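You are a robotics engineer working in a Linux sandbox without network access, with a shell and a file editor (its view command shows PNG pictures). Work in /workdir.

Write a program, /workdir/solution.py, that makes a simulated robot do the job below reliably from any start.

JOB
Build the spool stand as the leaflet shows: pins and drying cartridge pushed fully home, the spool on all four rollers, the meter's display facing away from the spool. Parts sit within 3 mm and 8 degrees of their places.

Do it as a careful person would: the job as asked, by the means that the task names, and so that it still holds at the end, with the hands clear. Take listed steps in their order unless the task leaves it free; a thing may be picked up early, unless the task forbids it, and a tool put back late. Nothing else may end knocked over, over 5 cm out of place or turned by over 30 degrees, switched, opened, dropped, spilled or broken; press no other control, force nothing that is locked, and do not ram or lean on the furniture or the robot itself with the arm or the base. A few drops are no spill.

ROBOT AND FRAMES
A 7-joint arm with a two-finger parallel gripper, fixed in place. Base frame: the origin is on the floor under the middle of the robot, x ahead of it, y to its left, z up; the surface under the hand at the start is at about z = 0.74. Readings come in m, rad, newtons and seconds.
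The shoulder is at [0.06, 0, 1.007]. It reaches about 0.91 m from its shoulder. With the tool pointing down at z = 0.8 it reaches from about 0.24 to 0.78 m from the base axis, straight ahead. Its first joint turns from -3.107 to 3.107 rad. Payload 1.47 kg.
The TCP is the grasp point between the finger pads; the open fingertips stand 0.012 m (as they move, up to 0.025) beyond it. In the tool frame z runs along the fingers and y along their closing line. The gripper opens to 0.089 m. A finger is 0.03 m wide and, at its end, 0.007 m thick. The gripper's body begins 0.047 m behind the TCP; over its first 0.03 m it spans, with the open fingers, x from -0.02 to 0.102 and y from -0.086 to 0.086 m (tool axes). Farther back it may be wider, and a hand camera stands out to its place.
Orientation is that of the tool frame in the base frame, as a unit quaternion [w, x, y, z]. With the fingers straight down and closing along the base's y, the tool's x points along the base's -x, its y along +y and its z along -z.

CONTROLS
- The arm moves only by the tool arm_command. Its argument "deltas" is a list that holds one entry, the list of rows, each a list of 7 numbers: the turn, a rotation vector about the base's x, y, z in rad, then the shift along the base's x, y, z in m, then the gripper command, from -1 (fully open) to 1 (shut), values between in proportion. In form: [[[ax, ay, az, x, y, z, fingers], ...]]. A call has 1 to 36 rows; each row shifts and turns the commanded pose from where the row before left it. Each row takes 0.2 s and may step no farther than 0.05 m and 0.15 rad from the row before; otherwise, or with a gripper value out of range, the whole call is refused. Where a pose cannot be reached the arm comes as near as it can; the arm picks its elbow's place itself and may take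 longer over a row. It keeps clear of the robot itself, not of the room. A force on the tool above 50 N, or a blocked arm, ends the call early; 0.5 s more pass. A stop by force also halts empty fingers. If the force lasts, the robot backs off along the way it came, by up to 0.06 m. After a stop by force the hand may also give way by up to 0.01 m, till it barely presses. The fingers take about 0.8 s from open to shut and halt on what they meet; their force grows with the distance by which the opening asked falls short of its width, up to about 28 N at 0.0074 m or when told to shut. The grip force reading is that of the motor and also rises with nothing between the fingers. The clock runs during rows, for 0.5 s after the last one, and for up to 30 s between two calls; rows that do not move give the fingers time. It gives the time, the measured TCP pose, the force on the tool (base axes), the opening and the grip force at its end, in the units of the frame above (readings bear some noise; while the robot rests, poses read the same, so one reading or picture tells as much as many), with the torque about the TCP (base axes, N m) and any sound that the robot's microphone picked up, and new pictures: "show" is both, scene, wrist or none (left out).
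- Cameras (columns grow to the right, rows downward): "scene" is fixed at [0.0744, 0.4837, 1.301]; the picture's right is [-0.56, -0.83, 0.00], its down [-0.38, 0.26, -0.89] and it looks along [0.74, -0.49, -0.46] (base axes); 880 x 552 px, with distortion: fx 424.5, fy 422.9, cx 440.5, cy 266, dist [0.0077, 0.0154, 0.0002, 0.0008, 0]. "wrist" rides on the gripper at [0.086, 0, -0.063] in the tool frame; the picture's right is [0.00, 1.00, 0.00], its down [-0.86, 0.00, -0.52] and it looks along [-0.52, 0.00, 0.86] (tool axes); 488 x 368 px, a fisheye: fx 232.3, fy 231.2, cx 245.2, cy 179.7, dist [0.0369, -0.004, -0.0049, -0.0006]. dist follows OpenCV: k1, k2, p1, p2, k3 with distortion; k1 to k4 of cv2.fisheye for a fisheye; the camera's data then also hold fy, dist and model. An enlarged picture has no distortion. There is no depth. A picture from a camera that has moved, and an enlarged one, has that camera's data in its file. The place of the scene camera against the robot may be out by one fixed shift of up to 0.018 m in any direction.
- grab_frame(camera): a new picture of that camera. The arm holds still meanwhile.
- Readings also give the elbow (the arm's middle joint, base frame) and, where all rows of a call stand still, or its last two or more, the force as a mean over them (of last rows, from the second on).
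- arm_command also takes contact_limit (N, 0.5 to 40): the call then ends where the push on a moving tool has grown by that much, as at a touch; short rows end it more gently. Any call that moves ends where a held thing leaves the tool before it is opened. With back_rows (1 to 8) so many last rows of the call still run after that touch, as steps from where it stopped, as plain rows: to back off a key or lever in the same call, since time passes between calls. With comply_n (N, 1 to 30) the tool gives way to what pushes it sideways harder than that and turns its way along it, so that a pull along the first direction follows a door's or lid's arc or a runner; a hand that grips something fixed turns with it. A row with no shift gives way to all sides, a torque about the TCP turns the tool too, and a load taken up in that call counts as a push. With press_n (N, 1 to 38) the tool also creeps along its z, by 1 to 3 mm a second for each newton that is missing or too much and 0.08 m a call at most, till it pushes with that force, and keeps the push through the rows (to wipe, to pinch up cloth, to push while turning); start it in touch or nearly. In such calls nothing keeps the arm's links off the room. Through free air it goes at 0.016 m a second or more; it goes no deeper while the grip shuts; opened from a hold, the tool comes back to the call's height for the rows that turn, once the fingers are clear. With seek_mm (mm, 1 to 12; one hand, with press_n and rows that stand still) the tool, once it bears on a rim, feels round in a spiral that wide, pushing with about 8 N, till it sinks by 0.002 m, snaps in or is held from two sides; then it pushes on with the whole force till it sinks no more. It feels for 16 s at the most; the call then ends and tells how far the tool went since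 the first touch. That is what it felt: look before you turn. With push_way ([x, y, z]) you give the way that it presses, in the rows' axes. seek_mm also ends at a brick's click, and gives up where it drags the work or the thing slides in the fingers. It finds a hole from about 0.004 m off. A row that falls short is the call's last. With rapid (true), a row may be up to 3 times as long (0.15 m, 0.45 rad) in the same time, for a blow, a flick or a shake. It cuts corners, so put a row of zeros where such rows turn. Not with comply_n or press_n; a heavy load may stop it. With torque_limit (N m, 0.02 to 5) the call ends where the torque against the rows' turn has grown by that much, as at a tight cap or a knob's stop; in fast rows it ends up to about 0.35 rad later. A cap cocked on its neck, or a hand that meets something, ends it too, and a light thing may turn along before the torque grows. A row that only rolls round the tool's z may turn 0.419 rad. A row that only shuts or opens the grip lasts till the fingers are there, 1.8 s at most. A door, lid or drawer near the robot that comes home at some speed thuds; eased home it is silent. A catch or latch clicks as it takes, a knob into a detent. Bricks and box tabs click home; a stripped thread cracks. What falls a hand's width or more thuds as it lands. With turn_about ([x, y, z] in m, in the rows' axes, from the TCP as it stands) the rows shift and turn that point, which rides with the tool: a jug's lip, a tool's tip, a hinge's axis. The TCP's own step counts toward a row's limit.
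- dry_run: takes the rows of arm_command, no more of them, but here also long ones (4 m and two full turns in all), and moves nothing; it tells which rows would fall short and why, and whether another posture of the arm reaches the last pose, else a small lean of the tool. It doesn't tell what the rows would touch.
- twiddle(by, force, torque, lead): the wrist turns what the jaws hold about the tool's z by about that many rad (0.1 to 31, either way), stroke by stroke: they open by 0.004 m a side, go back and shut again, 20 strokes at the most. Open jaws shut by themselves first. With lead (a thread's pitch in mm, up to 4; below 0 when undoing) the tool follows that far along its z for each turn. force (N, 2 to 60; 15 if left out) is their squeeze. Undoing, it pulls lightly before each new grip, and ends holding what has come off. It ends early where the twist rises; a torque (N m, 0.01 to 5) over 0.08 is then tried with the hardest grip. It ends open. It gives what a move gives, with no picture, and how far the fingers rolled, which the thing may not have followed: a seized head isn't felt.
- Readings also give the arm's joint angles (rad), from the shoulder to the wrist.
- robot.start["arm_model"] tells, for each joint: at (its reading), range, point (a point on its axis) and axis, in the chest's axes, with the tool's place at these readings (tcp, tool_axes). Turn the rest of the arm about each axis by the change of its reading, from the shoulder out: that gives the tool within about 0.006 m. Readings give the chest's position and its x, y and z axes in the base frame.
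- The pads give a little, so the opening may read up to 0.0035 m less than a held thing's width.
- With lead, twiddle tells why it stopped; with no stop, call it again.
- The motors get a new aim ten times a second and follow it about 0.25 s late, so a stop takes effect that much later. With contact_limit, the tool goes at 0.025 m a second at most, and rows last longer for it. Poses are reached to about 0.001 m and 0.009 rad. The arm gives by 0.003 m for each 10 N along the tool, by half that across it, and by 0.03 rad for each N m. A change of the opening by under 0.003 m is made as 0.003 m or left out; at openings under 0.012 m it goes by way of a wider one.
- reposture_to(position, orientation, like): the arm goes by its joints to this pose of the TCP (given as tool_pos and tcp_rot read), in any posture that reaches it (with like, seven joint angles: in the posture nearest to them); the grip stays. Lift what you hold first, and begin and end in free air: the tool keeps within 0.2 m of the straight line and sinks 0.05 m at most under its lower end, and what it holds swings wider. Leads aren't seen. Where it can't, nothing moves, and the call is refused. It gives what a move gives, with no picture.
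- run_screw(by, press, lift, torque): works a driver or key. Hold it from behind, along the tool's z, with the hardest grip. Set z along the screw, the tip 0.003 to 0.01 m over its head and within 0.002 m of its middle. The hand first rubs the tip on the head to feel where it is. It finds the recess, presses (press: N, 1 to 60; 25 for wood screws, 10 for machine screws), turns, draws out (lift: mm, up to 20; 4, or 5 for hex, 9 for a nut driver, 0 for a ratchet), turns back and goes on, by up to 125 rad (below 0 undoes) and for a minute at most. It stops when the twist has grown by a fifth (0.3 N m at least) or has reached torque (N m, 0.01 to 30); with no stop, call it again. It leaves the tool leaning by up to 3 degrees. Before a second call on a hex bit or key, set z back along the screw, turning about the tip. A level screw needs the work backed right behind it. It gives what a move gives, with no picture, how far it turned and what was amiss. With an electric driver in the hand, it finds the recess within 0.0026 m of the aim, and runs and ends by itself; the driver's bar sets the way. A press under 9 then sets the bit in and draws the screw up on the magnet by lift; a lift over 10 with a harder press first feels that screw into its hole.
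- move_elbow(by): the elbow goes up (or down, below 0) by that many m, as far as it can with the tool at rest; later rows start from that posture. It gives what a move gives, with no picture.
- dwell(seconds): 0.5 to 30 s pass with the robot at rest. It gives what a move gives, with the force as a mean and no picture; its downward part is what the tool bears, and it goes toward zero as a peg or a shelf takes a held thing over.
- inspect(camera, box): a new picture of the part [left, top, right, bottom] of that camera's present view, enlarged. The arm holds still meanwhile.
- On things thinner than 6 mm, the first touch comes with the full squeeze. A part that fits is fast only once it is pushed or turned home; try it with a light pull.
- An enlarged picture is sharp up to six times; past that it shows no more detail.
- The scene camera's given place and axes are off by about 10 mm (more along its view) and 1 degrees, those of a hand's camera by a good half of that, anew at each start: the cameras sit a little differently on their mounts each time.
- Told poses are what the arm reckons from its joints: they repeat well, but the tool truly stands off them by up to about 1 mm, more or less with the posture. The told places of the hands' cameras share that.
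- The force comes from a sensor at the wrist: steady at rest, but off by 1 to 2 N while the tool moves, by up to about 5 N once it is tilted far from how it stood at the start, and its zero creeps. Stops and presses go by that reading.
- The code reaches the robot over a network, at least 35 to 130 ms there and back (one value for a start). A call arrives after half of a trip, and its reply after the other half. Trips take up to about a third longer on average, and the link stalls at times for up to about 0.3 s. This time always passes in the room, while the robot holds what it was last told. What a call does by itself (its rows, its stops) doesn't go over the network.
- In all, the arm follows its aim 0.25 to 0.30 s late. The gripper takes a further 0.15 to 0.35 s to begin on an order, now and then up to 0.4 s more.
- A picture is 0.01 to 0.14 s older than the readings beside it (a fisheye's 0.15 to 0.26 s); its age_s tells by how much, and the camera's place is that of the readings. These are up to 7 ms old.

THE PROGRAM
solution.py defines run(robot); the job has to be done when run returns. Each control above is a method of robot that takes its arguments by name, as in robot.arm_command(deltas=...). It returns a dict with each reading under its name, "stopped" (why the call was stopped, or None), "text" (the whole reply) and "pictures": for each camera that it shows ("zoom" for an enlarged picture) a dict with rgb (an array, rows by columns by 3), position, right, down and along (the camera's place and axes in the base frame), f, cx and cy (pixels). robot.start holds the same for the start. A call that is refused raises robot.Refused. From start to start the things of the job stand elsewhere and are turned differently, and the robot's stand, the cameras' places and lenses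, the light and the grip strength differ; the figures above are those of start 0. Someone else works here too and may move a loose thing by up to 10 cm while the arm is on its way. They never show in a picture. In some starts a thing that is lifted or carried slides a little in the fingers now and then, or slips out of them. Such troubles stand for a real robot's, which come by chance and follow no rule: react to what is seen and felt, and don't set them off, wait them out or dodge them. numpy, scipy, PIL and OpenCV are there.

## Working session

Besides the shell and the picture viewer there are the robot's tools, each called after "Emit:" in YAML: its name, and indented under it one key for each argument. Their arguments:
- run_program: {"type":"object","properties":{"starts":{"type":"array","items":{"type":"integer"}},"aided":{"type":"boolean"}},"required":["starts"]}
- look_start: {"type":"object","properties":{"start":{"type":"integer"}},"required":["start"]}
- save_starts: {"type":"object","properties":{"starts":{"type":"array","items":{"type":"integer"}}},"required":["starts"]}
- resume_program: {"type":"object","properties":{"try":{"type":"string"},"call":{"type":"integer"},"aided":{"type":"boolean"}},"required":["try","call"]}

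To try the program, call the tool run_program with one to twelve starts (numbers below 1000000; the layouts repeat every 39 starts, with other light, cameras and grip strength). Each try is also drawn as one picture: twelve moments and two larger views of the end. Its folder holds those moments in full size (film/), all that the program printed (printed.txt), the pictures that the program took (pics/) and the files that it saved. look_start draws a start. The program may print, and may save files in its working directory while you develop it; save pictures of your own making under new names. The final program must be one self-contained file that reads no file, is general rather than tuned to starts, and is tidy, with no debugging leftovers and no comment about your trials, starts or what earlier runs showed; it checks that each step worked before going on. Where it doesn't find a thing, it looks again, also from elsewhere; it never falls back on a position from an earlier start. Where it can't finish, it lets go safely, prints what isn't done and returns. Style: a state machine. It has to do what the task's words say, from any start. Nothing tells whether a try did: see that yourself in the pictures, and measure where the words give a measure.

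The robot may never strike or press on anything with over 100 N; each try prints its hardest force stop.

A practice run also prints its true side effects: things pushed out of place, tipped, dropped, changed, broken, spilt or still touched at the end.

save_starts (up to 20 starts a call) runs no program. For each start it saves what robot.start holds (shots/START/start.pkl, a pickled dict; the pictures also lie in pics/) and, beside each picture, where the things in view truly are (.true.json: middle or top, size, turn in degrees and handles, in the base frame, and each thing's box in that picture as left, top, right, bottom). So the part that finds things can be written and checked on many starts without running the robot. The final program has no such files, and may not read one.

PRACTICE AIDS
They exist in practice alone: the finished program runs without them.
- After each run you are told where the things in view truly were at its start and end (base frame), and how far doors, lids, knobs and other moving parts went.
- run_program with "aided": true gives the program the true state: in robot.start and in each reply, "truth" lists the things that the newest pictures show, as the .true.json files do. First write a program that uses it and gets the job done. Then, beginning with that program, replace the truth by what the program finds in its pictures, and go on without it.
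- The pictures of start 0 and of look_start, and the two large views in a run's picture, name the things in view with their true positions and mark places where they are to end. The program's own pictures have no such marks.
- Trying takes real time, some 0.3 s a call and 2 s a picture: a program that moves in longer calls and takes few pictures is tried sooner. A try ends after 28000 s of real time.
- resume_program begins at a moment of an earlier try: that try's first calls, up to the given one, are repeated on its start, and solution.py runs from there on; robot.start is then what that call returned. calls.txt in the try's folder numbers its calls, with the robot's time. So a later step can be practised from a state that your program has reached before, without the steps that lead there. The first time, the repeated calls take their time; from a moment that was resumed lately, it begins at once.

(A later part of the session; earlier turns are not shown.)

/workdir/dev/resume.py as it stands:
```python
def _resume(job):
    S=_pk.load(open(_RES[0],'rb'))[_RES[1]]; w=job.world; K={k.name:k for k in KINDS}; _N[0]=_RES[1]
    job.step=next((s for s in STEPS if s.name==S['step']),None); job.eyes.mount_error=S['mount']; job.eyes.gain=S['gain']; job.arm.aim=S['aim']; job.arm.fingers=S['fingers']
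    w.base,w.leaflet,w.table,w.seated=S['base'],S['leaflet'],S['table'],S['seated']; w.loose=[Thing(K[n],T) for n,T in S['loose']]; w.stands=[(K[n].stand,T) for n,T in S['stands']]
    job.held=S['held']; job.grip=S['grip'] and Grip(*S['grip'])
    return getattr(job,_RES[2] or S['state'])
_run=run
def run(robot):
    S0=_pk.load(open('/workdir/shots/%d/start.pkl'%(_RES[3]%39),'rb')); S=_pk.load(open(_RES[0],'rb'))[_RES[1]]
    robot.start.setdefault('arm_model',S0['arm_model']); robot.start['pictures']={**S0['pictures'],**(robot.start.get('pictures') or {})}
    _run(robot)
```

```bash
cd /workdir && wc -l src/*.py dev/*.py && cat build.py
```

```text
    94 src/a_geometry.py
   205 src/b_shapes.py
   298 src/c_vision.py
   128 src/d_arm.py
    88 src/e_parts.py
   158 src/f_world.py
   148 src/g_eyes.py
   388 src/h_job.py
    30 dev/colstat.py
  1507 dev/core.py
    47 dev/ex.py
    44 dev/fitdims.py
    79 dev/geo.py
     7 dev/ims.py
    42 dev/lib.py
    17 dev/mont.py
    46 dev/parts.py
    11 dev/resume.py
    12 dev/sheet.py
    13 dev/t1.py
    11 dev/t2.py
    12 dev/t3.py
    29 dev/t4.py
    15 dev/t5.py
    13 dev/t6.py
    55 dev/trace.py
    10 dev/viz.py
  3507 total
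import glob,sys
src=''.join(open(f).read() for f in sorted(glob.glob('/workdir/src/*.py'))).rstrip()+'\n'
open('/workdir/dev/core.py','w').write(src)
a=sys.argv[1:]
if a and a[0]=='final': open('/workdir/solution.py','w').write(src)
if a and a[0]=='dev':
    src+=open('/workdir/dev/trace.py').read()
    if len(a)>2:   # build.py dev RUNDIR CALL [state]
        d=glob.glob('/workdir/runs/'+a[1]+'*')[0]
        src+=f"_RES=({d+'/snaps.pkl'!r},{a[2]},{a[3] if len(a)>3 else None!r},{d.split('start')[-1]})\n"+open('/workdir/dev/resume.py').read()
    open('/workdir/solution.py','w').write(src)
```

```bash
cd /workdir && cat src/a_geometry.py src/b_shapes.py
```

```text
"""Builds the spool stand of the leaflet: rollers, pins, guide, meter, spool, cartridge."""
import functools
import math
from collections import Counter, namedtuple

import cv2
import numpy as np
from scipy.optimize import least_squares
from scipy.spatial import ConvexHull
from scipy.spatial.transform import Rotation

MM = 1e-3
TABLE = 0.74
X, Y, Z = np.eye(3)
norm = np.linalg.norm
inv = np.linalg.inv


# ---------------------------------------------------------------- poses

def pose(rotation=None, place=(0, 0, 0)):
    T = np.eye(4)
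    T[:3, 3] = place
    if rotation is not None:
        T[:3, :3] = rotation
    return T


def turn(vector):
    return cv2.Rodrigues(np.array(vector, float))[0]


def turn_of(rotation):
    return Rotation.from_matrix(rotation).as_rotvec()


def twist(x):
    return pose(turn(x[3:]), x[:3])


def level(place, yaw=0.0):
    return pose(turn(Z * yaw), place)


def apply(T, points):
    return np.asarray(points) @ T[:3, :3].T + T[:3, 3]


def moved(T, shift):
    return pose(T[:3, :3], T[:3, 3] + shift)


def nudged(T, x):
    """T shifted by x[:3] and turned by x[3:] about its own origin, in the outer axes."""
    return pose(turn(x[3:]) @ T[:3, :3], T[:3, 3] + x[:3])


def change(A, B):
    """The nudge that takes A to B."""
    return np.r_[B[:3, 3] - A[:3, 3], turn_of(B[:3, :3] @ A[:3, :3].T)]


def unit(v):
    return v / max(norm(v), 1e-12)


def angle(a, b):
    return math.acos(np.clip(unit(a) @ unit(b), -1, 1))


def wrap(a):
    return (a + math.pi) % (2 * math.pi) - math.pi


def heading(v):
    return math.atan2(v[1], v[0])


def swing(a, b):
    """The smallest rotation that takes direction a to direction b."""
    return turn(unit(np.cross(a, b)) * angle(a, b))


def apart(A, B):
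    """Distance and angle between two poses."""
    way = change(A, B)
    return norm(way[:3]), norm(way[3:])


def hand_down(yaw):
    """Fingers straight down, the camera on the side that yaw points to."""
    return turn(Z * yaw) @ np.diag([1.0, -1.0, -1.0])


# ---------------------------------------------------------------- shapes (drawn in mm)

BLUE, ORANGE, YELLOW, GREEN, BLACK, RED, WHITE, MAT, PLAIN = range(9)


def box(xs, ys, zs):
    return np.array([[x, y, z] for x in xs for y in ys for z in zs], float)


def ring(radius, x, n=32):
    a = (np.arange(n) + 0.5) * 2 * math.pi / n
    return np.c_[np.full(n, x), radius * np.cos(a), radius * np.sin(a)]


def lathe(profile, n=32):
    return np.vstack([ring(radius, x, n) for x, radius in profile])


def rounded(width, length, radius, z, n=4):
    return np.array([[sx * (width / 2 - radius) + radius * math.cos(a),
                      sy * (length / 2 - radius) + radius * math.sin(a), z]
                     for k, (sx, sy) in enumerate([(1, 1), (-1, 1), (-1, -1), (1, -1)])
                     for a in np.linspace(k, k + 1, n + 1) * math.pi / 2])


def rectangle(a, b, z):
    return np.array([[-a, -b, z], [a, -b, z], [a, b, z], [-a, b, z]], float)


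class Shape:
    """Convex solids of known colours and lines drawn on them, with points along all edges."""

    def __init__(self, solids, lines=(), step=1.5):
        self.tones, self.planes, self.corners = [], [], []
        edges = []
        for tone, points in solids:
            hull = ConvexHull(points)
            normals = hull.equations[:, :3]
            self.tones.append(tone)
            self.planes.append(np.unique(np.round(hull.equations, 5), axis=0) * [1, 1, 1, MM])
            self.corners.append(points[hull.vertices] * MM)
            for i, neighbours in enumerate(hull.neighbors):
                for k, j in enumerate(neighbours):
                    bend = normals[i] @ normals[j]
                    if j > i and bend < 0.99999:
                        a, b = points[np.delete(hull.simplices[i], k)]
                        edges.append((a, b, normals[i], normals[j], bend < 0.85, tone))
        for points, normal in lines:
            edges += [(a, b, normal, normal, True, PLAIN) for a, b in zip(points, np.roll(points, -1, 0))]
        a, b, side0, side1, sharp, tone = map(np.array, zip(*edges))
        length = norm(b - a, axis=1)
        count = np.maximum(1, np.round(length / step)).astype(int)
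        e = np.repeat(np.arange(len(count)), count)
        share = (np.concatenate([np.arange(n) for n in count]) + 0.5) / count[e]
        self.points = (a[e] + (b - a)[e] * share[:, None]) * MM
        self.along = ((b - a) / length[:, None])[e]
        self.side0, self.side1, self.sharp, self.tone = side0[e], side1[e], sharp[e], tone[e]
        self.length = (length / count)[e] * MM
        self.hull = np.vstack(self.corners)
        self.middle = (self.hull.min(0) + self.hull.max(0)) / 2
        self.radius = norm(self.hull - self.middle, axis=1).max()
        self.sparse = self.points[np.unique(np.round(self.points / (2.5 * step * MM)), axis=0, return_index=True)[1]]
        centres = [c.mean(0) for c in self.corners]
        self.balls = [(m, norm(c - m, axis=1).max()) for c, m in zip(self.corners, centres)]

    def crosses(self, points, eye, start=0.0, grow=-1e-4, tone=None):
        """Which of the lines from the points to the eye pass through a solid."""
        ray = eye - points
        hit = np.zeros(len(points), bool)
        for planes, own, (centre, radius) in zip(self.planes, self.tones, self.balls):
            if tone is not None and own != tone:
                continue
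            near = norm(np.cross(centre - points, ray), axis=1) < (radius + 2 * abs(grow)) * norm(ray, axis=1)
            i = np.flatnonzero(near & ~hit)
            rate = ray[i] @ planes[:, :3].T
            rate[rate == 0] = 1e-12
            t = (grow - points[i] @ planes[:, :3].T - planes[:, 3]) / rate
            hit[i] = np.where(rate < 0, t, start).max(1, initial=start) < np.where(rate > 0, t, 1).min(1, initial=1)
        return hit

    def gaps(self, points, cap):
        """How far each point lies outside the solids, up to cap; below zero inside."""
        gap = np.full(len(points), cap)
        for planes, (centre, radius) in zip(self.planes, self.balls):
            i = np.flatnonzero(norm(points - centre, axis=1) < radius + cap)
            if len(i):
                gap[i] = np.minimum(gap[i], (points[i] @ planes[:, :3].T + planes[:, 3]).max(1))
        return gap


FORK_ROWS = (-15, 65)
FORK_X, FORK_OUTSIDE, AXLE_Z = 20.5, 33, 43.5
PLATE_Z = 11.5
GUIDE_SOCKET, METER_SOCKET = (-30, -77), (28, -77)


def base_shape():
    plate = [rounded(118, 198, 11, PLATE_Z), rounded(120, 200, 12, PLATE_Z - 1), rounded(120, 200, 12, 3.5)]
    solids, lines = [np.vstack(plate)], []
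    for y in FORK_ROWS:
        for s in (-1, 1):
            solids.append(box((s * 13.9, s * 27.1), (y - 10.5, y + 10.5), (PLATE_Z, 30.8)))
            for a, b in ((9, 13.9), (27.1, FORK_OUTSIDE)):
                eye = [(s * a, 7.9), (s * (a + 0.6), 8.5), (s * (b - 0.6), 8.5), (s * b, 7.9)]
                solids.append(lathe(eye, 24) + [0, y, AXLE_Z])
                solids.append(np.vstack([box((s * a, s * b), (y - 11, y + 11), (PLATE_Z,)),
                                         box((s * a, s * b), (y - 6.5, y + 6.5), (38,))]))
                lines += [(ring(4.8, s * x, 16) + [0, y, AXLE_Z], X * s * way) for x, way in ((a, -1), (b, 1))]
    for (x, y), a, b, z in ((METER_SOCKET, 15.3, 8.3, 19.5), (GUIDE_SOCKET, 12.3, 9.3, 23.5)):
        solids.append(box((x - a, x + a), (y - b, y + b), (PLATE_Z, z)))
        lines.append((rectangle(a - 2.05, b - 2.05, z) + [x, y, 0], Z))
    return Shape([(BLUE, s) for s in solids], lines)


def roller_shape():
    solids = [lathe([(s * 6, 15), (s * 4.8, 15), (s * 3, 12.5)]) for s in (-1, 1)]
    solids.append(lathe([(-3.5, 12.5), (3.5, 12.5)]))
    lines = [(ring(radius, s * 6), X * s) for s in (-1, 1) for radius in (11, 6)]
    return Shape([(ORANGE, s) for s in solids], lines, 1)


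def pin_shape():
    return Shape([(YELLOW, lathe([(-19, 7), (-18, 8), (-6.5, 8), (-6, 7.5)])),
                  (PLAIN, lathe([(-7, 3.95), (17, 3.95), (19, 1.95)]))], step=1)


def guide_shape():
    eye = lathe([(-6, 10.5), (-5.5, 11), (5.5, 11), (6, 10.5)])[:, [1, 0, 2]] + [0, 0, 26]
    lines = [(ring(4.8, s * 6, 16)[:, [1, 0, 2]] + [0, 0, 26], Y * s) for s in (-1, 1)]
    return Shape([(GREEN, box((-9, 9), (-6, 6), (-37, 19.5))), (GREEN, eye)], lines)


def meter_shape():
    body = np.vstack([box((-16, 16), (-5, 5), (-6, 14)), box((-14, 14), (-7, 7), (-6, 14)),
                      box((-14, 14), (-5, 5), (-8, 16))])
    return Shape([(BLACK, body), (BLACK, box((-12, 12), (-5, 5), (-16, -7)))], step=1)


def spool_shape():
    flanges = [(BLACK, lathe([(s * 21.8, 70), (s * 19.6, 70)], 48)) for s in (-1, 1)]
    lines = [(ring(26.2, s * 21.8), X * s) for s in (-1, 1)]
    return Shape(flanges + [(RED, lathe([(-20.5, 60), (20.5, 60)], 48))], lines, 3)


def cartridge_shape():
    return Shape([(WHITE, lathe([(-29.5, 11), (-12.5, 11)])), (WHITE, lathe([(-13.5, 29), (-10.5, 29)])),
                  (WHITE, lathe([(-11.5, 25), (26.5, 25), (29.5, 22)]))])


def tip_depth(opening):
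    """How far the fingertips stand beyond the TCP: they swing on 55 mm links."""
    return math.sqrt(0.055 ** 2 - (opening / 2 - 0.00894) ** 2) - 0.02974


def finger_solids(opening):
    y, z = opening / 2 / MM, tip_depth(opening) / MM
    solids = []
    for s in (-1, 1):
        for half, inner, outer, end in ((15, 0, 2.2, -0.5), (16, 2, 6.5, 0.4)):
            outline = rounded(2 * half, 39, 3, 0, 3)[:, [0, 2, 1]] + [0, 0, z + end - 19.5]
            solids.append(np.vstack([outline + [0, s * (y + d), 0] for d in (inner, outer)]))
        solids.append(np.vstack([box((-8, 8), (s * (y + 6), s * (y + 12.5)), (z - 39, z - 11)),
                                 box((-4, 4), (s * (y + 6), s * (y + 12.5)), (z - 6,))]))
    return solids


def body_solids(opening):
    y, z = opening / 2 / MM, tip_depth(opening) / MM
    solids = [np.vstack([box((-21, 21), (-46, 46), (-47,)), box((-24, 24), (-52, 52), (-53,)),
                         box((-38, 38), (-52, 52), (-150,))])]
    for s in (-1, 1):
        solids.append(np.vstack([box((-15, 15), (s * (y + 3), s * (y + 18)), (z - 35, z - 48)),
                                 box((-15, 15), (s * (y / 2 + 10), s * (y + 42)), (z - 62,))]))
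        solids.append(box((-8, 8), (s * 30, s * (y / 1.6 + 59)), (z - 60, z - 100)))
    return solids


def wrist_solids():
    camera = np.vstack([box((68,), (-22, 22), (-70,)), box((102,), (-22, 22), (-50,)),
                        box((90,), (-22, 22), (-108,)), box((124,), (-22, 22), (-88,))])
    stalk = np.vstack([box((20,), (-12, 12), (-105, -145)), box((95,), (-12, 12), (-75, -110))])
    wrist = lathe([(-150, 52), (-190, 125), (-300, 125)], 12)[:, [1, 2, 0]]
    return [camera, stalk, box((-58, -20), (-28, 28), (-82, -130)), wrist]


Hand = namedtuple("Hand", "seen fingers bulk")


@functools.lru_cache(None)
def hand_shapes(millimetres):
    """The hand at an opening: what its camera sees of it, its fingers, and all that lies behind them."""
    fingers, body = finger_solids(millimetres * MM), body_solids(millimetres * MM)
    return Hand(*(Shape([(BLACK, solid) for solid in solids], step=step)
                  for solids, step in ((fingers + body, 5), (fingers, 1.2), (body + wrist_solids(), 4))))


def leaflet_shape():
    """The room that the leaflet takes up behind the middle of its lower edge."""
    return Shape([(WHITE, np.vstack([box((-235, 235), (-8, 200), (0,)), box((-235, 235), (140, 200), (270,))]))], step=6)


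BASE = base_shape()
LEAFLET = leaflet_shape()
```

```bash
cd /workdir && cat src/c_vision.py src/d_arm.py
```

```text
# ---------------------------------------------------------------- pictures

MOUNT = pose(turn(Y * -0.54324) @ turn(Z * math.pi / 2), (0.08613, 0, -0.06374))
TABLE_COLOUR = np.array([115, 140, 112], np.float32)
HUES = {BLUE: (207, 22, 0.30), ORANGE: (18, 10, 0.48), YELLOW: (44, 12, 0.42),
        GREEN: (118, 20, 0.38), RED: (-2, 10, 0.36)}


def ramp(x, middle, width):
    return np.clip((x - middle) / width + 0.5, 0, 1)


def table_gain(rgb, otherwise):
    """Channel gains that bring the table top to its usual colour, whatever the light."""
    smooth = cv2.GaussianBlur(rgb.astype(np.float32), (0, 0), 1)
    r, g, b = smooth.transpose(2, 0, 1)
    table = (g > 1.05 * r) & (g > 1.04 * b) & (g > 50) & (g < 1.6 * r)
    return TABLE_COLOUR / np.median(smooth[table], axis=0) if table.mean() > 0.1 else otherwise


def sample(image, pixels):
    pixels = pixels.astype(np.float32)
    return cv2.remap(image, pixels[..., 0], pixels[..., 1], cv2.INTER_LINEAR, borderMode=cv2.BORDER_REPLICATE)


class Lens:
    def __init__(self, picture):
        self.focal = np.array([picture["f"], picture.get("fy", picture["f"])])
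        self.centre = np.array([picture["cx"], picture["cy"]])
        self.size = np.array(picture["rgb"].shape[1::-1])
        self.fisheye = picture.get("model") == "fisheye"
        self.dist = np.asarray(picture.get("dist", np.zeros(5)), float)

    def project(self, points):
        xy = points[..., :2] / np.maximum(points[..., 2:], 1e-3)
        r = np.maximum(norm(xy, axis=-1, keepdims=True), 1e-9)
        k = self.dist
        if self.fisheye:
            a = np.arctan(r)
            xy = xy / r * a * (1 + k[0] * a ** 2 + k[1] * a ** 4 + k[2] * a ** 6 + k[3] * a ** 8)
        else:
            xy = xy * (1 + k[0] * r ** 2 + k[1] * r ** 4)
        return xy * self.focal + self.centre

    def ray(self, pixel):
        want = (np.asarray(pixel, float) - self.centre) / self.focal
        xy = want.copy()
        for _ in range(25):
            xy += want - (self.project(np.r_[xy, 1]) - self.centre) / self.focal
        return unit(np.r_[xy, 1])

    def shows(self, pixels, border=5):
        inside = ((pixels > border) & (pixels < self.size - border)).all(-1)
        if self.fisheye:
            inside &= norm((pixels - self.centre) / self.focal, axis=-1) < 1.05
        return inside


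class View:
    """A picture, where its camera stood, and the things that may hide a part in it."""

    def __init__(self, picture, gain, mount_error=np.eye(4), opening=None):
        axes = Rotation.from_matrix(np.c_[picture["right"], picture["down"], picture["along"]]).as_matrix()
        self.told = pose(axes, picture["position"])
        self.camera = self.told @ mount_error
        self.eye = self.camera[:3, 3]
        self.tool = self.told @ inv(MOUNT)
        self.lens = Lens(picture)
        self.rgb = (picture["rgb"] * gain).astype(np.float32)
        self.soft = cv2.GaussianBlur(np.sqrt(self.rgb) * 16, (0, 0), 0.7)
        self.hand = [] if opening is None else [(hand_shapes(round(opening / MM)).seen, self.tool)]
        self.maps = {}

    def project(self, points):
        return self.lens.project((points - self.eye) @ self.camera[:3, :3])

    def on_level(self, pixel, z):
        ray = self.camera[:3, :3] @ self.lens.ray(pixel)
        return self.eye + ray * (z - self.eye[2]) / min(ray[2], -1e-3)

    def shows(self, points, others=()):
        """Which points lie in the picture, hidden neither by the hand nor by other shapes."""
        shown = self.lens.shows(self.project(points)) & ((points - self.eye) @ self.camera[:3, 2] > 0)
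        for shape, T in [*self.hand, *others]:
            shown &= ~shape.crosses(apply(inv(T), points), apply(inv(T), self.eye), grow=2 * MM)
        return shown

    def scale(self, point):
        """Pixels to the metre at a point."""
        across = self.camera[:3, :2].T * MM
        return norm(self.project(point + across) - self.project(point), axis=1).mean() / MM

    def tone(self, tone):
        """For each pixel, from 0 to 1, how well it has that colour."""
        if "hsv" not in self.maps:
            smooth = cv2.GaussianBlur(self.rgb, (0, 0), 0.7) / 255
            self.maps["hsv"] = cv2.cvtColor(smooth, cv2.COLOR_RGB2HSV).transpose(2, 0, 1)
        if tone not in self.maps:
            hue, saturation, value = self.maps["hsv"]
            if tone == BLACK:
                share = ramp(-value, -0.28, 0.1) * ramp(-saturation * value, -0.06, 0.03)
            elif tone == WHITE:
                warm = ramp(-abs(hue - 45), -30, 16) * ramp(value, 0.56, 0.12)
                share = np.maximum(warm, 0.45 * ramp(-saturation, -0.11, 0.05) * ramp(value, 0.25, 0.1))
            elif tone == MAT:
                share = ramp(-abs(hue - 112), -32, 10) * ramp(-abs(saturation - 0.23), -0.13, 0.04)
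            else:
                middle, spread, least = HUES[tone]
                off = abs((hue - middle + 180) % 360 - 180)
                share = ramp(-off, -spread, 6) * ramp(saturation, least, 0.16) * ramp(saturation * value, 0.055, 0.03)
            self.maps[tone] = share.astype(np.float32)
        return self.maps[tone]

    def reduced(self, tone, cell):
        """A colour map, or with tone None the edges' doubled directions, in cells of that many pixels."""
        if (tone, cell) not in self.maps:
            full = self.soft if tone is None else self.tone(tone)
            small = cv2.resize(full, None, fx=1 / cell, fy=1 / cell, interpolation=cv2.INTER_AREA)
            if tone is None:
                gx, gy = (cv2.Sobel(small, cv2.CV_32F, *d) / 8 for d in ((1, 0), (0, 1)))
                energy = (gx * gx + gy * gy).sum(2)
                small = np.dstack([(gx * gx - gy * gy).sum(2), 2 * (gx * gy).sum(2)]) / (energy + 60)[..., None]
            self.maps[tone, cell] = small
        return self.maps[tone, cell]


# ---------------------------------------------------------------- fitting shapes to pictures

class Outline:
    """The edges of a shape that a view shows, as pixels with outward normals."""

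    def __init__(self, view, shape, T, others=(), most=700):
        eye = apply(inv(T), view.eye)
        ray = eye - shape.points
        front0, front1 = (ray * shape.side0).sum(1) > 0, (ray * shape.side1).sum(1) > 0
        rim = front0 != front1
        i = np.flatnonzero(rim | (shape.sharp & front0 & front1))
        self.thinned = max(1.0, len(i) / (2 * most))
        i = i[np.arange(0, len(i), self.thinned).astype(int)]
        i = i[~shape.crosses(shape.points[i], eye)]
        whole = max(shape.length[i].sum(), 1e-9)
        i = i[view.lens.shows(view.project(apply(T, shape.points[i])))]
        for other, place in list(others) + view.hand:
            to_other = inv(place) @ T
            grow = -1e-4 if other is shape else 3e-4
            i = i[~other.crosses(apply(to_other, shape.points[i]), apply(to_other, eye), 0.01, grow)]
        self.seen = shape.length[i].sum() / whole
        self.points, self.rim, self.tone = shape.points[i], rim[i], shape.tone[i]
        self.pixels = view.project(apply(T, self.points))
        along = view.project(apply(T, self.points + 1e-4 * shape.along[i])) - self.pixels
        stretch = np.maximum(norm(along, axis=1), 1e-9)
        self.weight = stretch / 1e-4 * shape.length[i] * self.thinned
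        out = np.cross(shape.along[i], ray[i])
        out *= (np.sign((out * (shape.side0 + shape.side1)[i]).sum(1)) / np.maximum(norm(out, axis=1), 1e-12))[:, None]
        normal = along[:, ::-1] * [1, -1] / stretch[:, None]
        outward = view.project(apply(T, self.points + 1e-4 * out)) - self.pixels
        self.normals = normal * np.where((normal * outward).sum(1) < 0, -1, 1)[:, None]
        self.outer = self.rim & (self.tone != PLAIN)
        for tone in set(self.tone[self.outer]):
            j = np.flatnonzero(self.outer & (self.tone == tone))
            self.outer[j] = ~shape.crosses(self.points[j] + 8e-4 * out[j], eye, -2.0, tone=tone)

    def __len__(self):
        return len(self.points)


def best_shift(view, outline, reach):
    """The shift in pixels that lays an outline best on the picture's edges and colours, and its score."""
    cell = 1 if reach <= 14 else 2 ** math.ceil(math.log2(reach / 14))
    steps = np.arange(-math.ceil(reach / cell), math.ceil(reach / cell) + 1)
    shifts = np.stack(np.meshgrid(steps, steps), -1).reshape(1, -1, 2)
    every = slice(None, None, 1 + len(outline) // 300)
    at = ((outline.pixels[every] + 0.5) / cell - 0.5)[:, None] + shifts
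    normals, outer, tones = outline.normals[every], outline.outer[every], outline.tone[every]
    weight = outline.weight[every] * np.where(outline.rim[every], 1, 0.5)
    doubled = np.c_[normals[:, 0] ** 2 - normals[:, 1] ** 2, 2 * normals[:, 0] * normals[:, 1]]
    score = weight @ (sample(view.reduced(None, cell), at) * doubled[:, None]).sum(2) / weight.sum()
    for tone in set(tones[outer]):
        j = outer & (tones == tone)
        colour, aside = view.reduced(tone, cell), 1.5 * normals[j][:, None]
        score += weight[j] @ (sample(colour, at[j] - aside) - sample(colour, at[j] + aside)) / weight[outer].sum()
    k = np.argmax(score - 0.05 * (norm(shifts[0], axis=1) * cell / reach) ** 2)
    return shifts[0, k] * cell, score[k]


def edge_offsets(view, outline, reach):
    """Along each normal, the way to the likeliest edge, and that edge's strength."""
    steps = np.arange(-reach - 1, reach + 1.01, 0.5)
    across = outline.normals[:, None] * steps[None, :, None]
    along = outline.normals[:, ::-1] * [1, -1]
    profile = sum(sample(view.soft, (outline.pixels + d * along)[:, None] + across) for d in (-1.5, 0, 1.5)) / 3
    slope = norm(profile[:, 2:] - profile[:, :-2], axis=2)
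    before, middle, after, steps = slope[:, :-2], slope[:, 1:-1], slope[:, 2:], steps[2:-2]
    peak = (middle >= before) & (middle > after) & (middle > 1.5)
    liking = np.where(peak, np.sqrt(middle) * np.exp(-(steps / reach) ** 2), 0)
    rows, k = np.arange(len(outline)), liking.argmax(1)
    fine = 0.25 * ((before - after) / np.minimum(before - 2 * middle + after, -1e-6))[rows, k]
    found = liking[rows, k] > 0
    return np.where(found, steps[k] + fine, reach), np.where(found, middle[rows, k], 0)


def pixel_rates(view, points, T):
    """How the points' pixels move with each of the six nudges of T."""
    here = view.project(apply(T, points))
    return np.stack([view.project(apply(nudged(T, 1e-5 * e), points)) - here for e in np.eye(6)], -1) / 1e-5


def spread(shift, turns, axes=np.eye(3)):
    """Covariance of a pose from its deviations along (mm) and about (degrees) the given axes."""
    sigma = np.r_[np.ones(3) * shift * MM, np.radians(np.ones(3) * turns)]
    both = np.kron(np.eye(2), axes)
    return both @ np.diag(sigma ** 2) @ both.T


class Fit:
    """A shape laid onto its edges in some views, starting from a pose known as well as the covariance says."""

    def __init__(self, views, shape, T, covariance, others=()):
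        self.views, self.shape, self.others = views, shape, others
        self.T, self.guess, self.prior = T, T, inv(covariance)
        self.information = np.zeros((6, 6))
        self.match = self.sharp = self.colour = self.score = self.seen = 0.0

    def outlines(self, most=700):
        both = [(view, Outline(view, self.shape, self.T, self.others, most)) for view in self.views]
        return [(view, outline) for view, outline in both if len(outline) > 8]

    def step(self, matrix, vector):
        self.T = nudged(self.T, np.linalg.solve(matrix + self.prior, vector + self.prior @ change(self.T, self.guess)))

    def slide(self, reach):
        """Shifts the shape, without turning it, to the best place within reach."""
        while reach:
            matrix, vector, matches = np.zeros((6, 6)), np.zeros(6), []
            for view, outline in self.outlines(300):
                middle = outline.points.mean(0)
                shift, match = best_shift(view, outline, max(3.0, reach * view.scale(apply(self.T, middle))))
                rates = pixel_rates(view, middle, self.T) * [1, 1, 1, 0, 0, 0]
                matrix += 4 * rates.T @ rates
                vector += 4 * rates.T @ shift
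                matches.append(match * min(1.0, 2 * outline.seen))
            self.match = np.mean(matches) if matches else 0.0
            self.step(matrix, vector)
            reach = reach / 4 if reach > 8 * MM else 0
        return self

    def polish(self, reaches=(2.0, 1.4, 1.0, 0.7, 0.5, 0.4, 0.4)):
        """Draws the shape's edges onto those of the pictures, looking less far (mm) each round."""
        for reach in reaches:
            matrix, vector = np.zeros((6, 6)), np.zeros(6)
            for view, outline in self.outlines():
                reach_px = max(1.5, round(2 * reach * MM * view.scale(apply(self.T, self.shape.middle))) / 2)
                offset, strength = edge_offsets(view, outline, reach_px)
                rates = (pixel_rates(view, outline.points, self.T) * outline.normals[:, :, None]).sum(1)
                weight = outline.weight * np.minimum(strength / 8, 1) * np.where(outline.rim, 0.2, 0.1)
                left = offset
                for width in (1.0, 0.6, 0.4):
                    robust = weight / (1 + (left / (width * reach_px)) ** 2) ** 2
                    part, pull = rates.T @ (rates * robust[:, None]), rates.T @ (robust * offset)
                    trial = np.linalg.solve(part + self.prior, pull + self.prior @ change(self.T, self.guess))
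                    left = offset - rates @ trial
                matrix += part
                vector += pull
            self.information = matrix
            self.step(matrix, vector)
        return self.judge()

    def judge(self):
        """Shares of the rim that lie on an edge (sharp) and have the right colour inside (colour)."""
        sharp, colour, rim, outer, self.seen = 0.0, 0.0, 1e-9, 1e-9, 0.0
        for view, outline in self.outlines():
            scale = view.scale(apply(self.T, self.shape.middle))
            close = max(0.9, 0.3 * MM * scale)
            offset, strength = edge_offsets(view, outline, round(4 * close) / 2)
            weight = outline.weight * np.where(outline.rim, 1, 0.3)
            sharp += weight @ ((abs(offset) < close) * np.minimum(strength / 5, 1))
            rim += weight.sum()
            for tone in set(outline.tone[outline.outer]):
                j = outline.outer & (outline.tone == tone)
                inside = outline.pixels[j] - outline.normals[j] * max(1.5, 0.7 * MM * scale)
                colour += outline.weight[j] @ sample(view.tone(tone), inside[:, None])[:, 0]
                outer += outline.weight[j].sum()
            self.seen = max(self.seen, outline.seen)
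        self.sharp, self.colour = sharp / rim, colour / outer
        self.score = self.sharp + 0.5 * self.colour
        return self


def best_fit(views, shape, guesses, covariance, reach, others=(), keep=3):
    fits = sorted((Fit(views, shape, T, covariance, others).slide(reach) for T in guesses), key=lambda f: -f.match)
    return max((fit.polish() for fit in fits[:keep]), key=lambda fit: fit.score)


def fan(T, half, step, axis=Z):
    """T turned about an axis in steps (degrees) to both sides."""
    return [nudged(T, np.r_[0, 0, 0, axis * math.radians(a)]) for a in np.arange(-half, half + 1e-6, step)]


# ---------------------------------------------------------------- the arm

WIDEST = 0.0888


class Chain:
    """The arm's joints, used with the elbow up."""

    def __init__(self, start):
        model = start["arm_model"]
        chest = pose(np.array(start["chest axes"]).T, start["chest position"])
        self.zero, self.limits = np.array(model["at"]), np.array(model["range"])
        self.points = apply(chest, model["point"])
        self.axes = np.array([unit(chest[:3, :3] @ axis) for axis in model["axis"]])
        self.tool = chest @ pose(turn(turn_of(np.array(model["tool_axes"]).T)), model["tcp"])
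        self.shoulder = self.points[1]

    def forward(self, joints):
        """The tool's pose, a point on each joint's axis, and those axes."""
        T, points, axes = np.eye(4), np.zeros((7, 3)), np.zeros((7, 3))
        for k, (point, axis, by) in enumerate(zip(self.points, self.axes, joints - self.zero)):
            points[k], axes[k] = apply(T, point), T[:3, :3] @ axis
            R = turn(axis * by)
            T = T @ pose(R, point - R @ point)
        return T @ self.tool, points, axes

    def bearing(self, point):
        return heading(point - self.shoulder)

    def within_reach(self, T):
        return norm(T[:3, 3] - 0.247 * T[:3, 2] - self.shoulder) < 0.71 and norm(T[:2, 3]) > 0.25

    def solve(self, T):
        """Joint angles that reach a tool pose with some travel to spare, or None."""
        if not self.within_reach(T):
            return None
        joints = np.array([self.bearing(T[:3, 3] - 0.15 * T[:3, 2]), 0.1, 0, 2.1, 0, 1.0, 0])
        here = self.forward(joints)[0]
        x = swing(T[:3, 2], here[:3, 2]) @ T[:3, 0]
        joints[6] = math.atan2(x @ here[:3, 1], x @ here[:3, 0])
        free = [0, 1, 3, 4, 5, 6]
        for _ in range(25):
            here, points, axes = self.forward(joints)
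            miss = change(here, T) * [1, 1, 1, 0.3, 0.3, 0.3]
            if norm(miss) < 1e-3:
                joints[6] = wrap(joints[6])
                spare = np.minimum(joints - self.limits[:, 0], self.limits[:, 1] - joints).min()
                return joints if spare > 0.15 and norm(points[4] - self.shoulder) < 0.638 else None
            rates = np.c_[np.cross(axes, here[:3, 3] - points), 0.3 * axes][free]
            step = np.linalg.solve(rates @ rates.T + 1e-4 * np.eye(6), rates @ miss)
            joints[free] += step / max(1.0, abs(step).max() / 0.5)
        return None


class Arm:
    """Moves the tool through poses and keeps track of the pose that it was last sent to."""

    def __init__(self, robot):
        self.robot = robot
        self.chain = Chain(robot.start)
        self.reading = robot.start
        self.aim = self.tool
        self.fingers = -1.0

    @property
    def tool(self):
        w, x, y, z = self.reading["tcp_rot"]
        return pose(Rotation.from_quat([x, y, z, w]).as_matrix(), self.reading["tool_pos"])

    @property
    def joints(self):
        return np.array(self.reading["joint angles"])

    @property
    def opening(self):
        return self.reading["opening"]

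    @property
    def force(self):
        return np.array(self.reading["force"])

    def send(self, steps, **options):
        """Runs rows of (shift, turn); tells whether all of them ran."""
        for first in range(0, len(steps), 36):
            batch = steps[first:first + 36]
            rows = [[float(v) for v in (*s[3:], *s[:3], self.fingers)] for s in batch]
            path = [self.aim]
            for s in batch:
                path.append(nudged(path[-1], s))
            self.reading = self.robot.arm_command(deltas=[rows], **options)
            if self.reading["stopped"]:
                self.aim = self.nearest(path)
                return False
            self.aim = path[-1]
        return True

    def nearest(self, path):
        tool = self.tool
        between = [nudged(a, change(a, b) * t) for a, b in zip(path, path[1:]) for t in np.linspace(0, 1, 11)]
        return min(between, key=lambda T: norm(change(T, tool) * [1, 1, 1, 0.1, 0.1, 0.1]))

    def move(self, *goals, step=0.04, spin=0.14, rest=1, **options):
        steps, here = [], self.aim
        for goal in goals:
            way = change(here, goal)
            count = max(1, math.ceil(norm(way[:3]) / step), math.ceil(norm(way[3:]) / spin))
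            steps += [way / count] * count
            here = goal
        return self.send(steps + [np.zeros(6)] * rest, **options)

    def shift(self, way, **options):
        return self.move(moved(self.aim, way), **options)

    def set_opening(self, width):
        self.fingers = float(np.clip(1 - 2 * width / WIDEST, -1, 1))
        self.send([np.zeros(6)])

    def reposture(self, T, joints):
        x, y, z, w = Rotation.from_matrix(T[:3, :3]).as_quat().tolist()
        self.reading = self.robot.reposture_to(position=T[:3, 3].tolist(), orientation=[w, x, y, z],
                                               like=joints.tolist())
        self.aim = self.tool

    def raise_elbow(self):
        self.reading = self.robot.move_elbow(by=0.3)
        self.aim = self.tool
```

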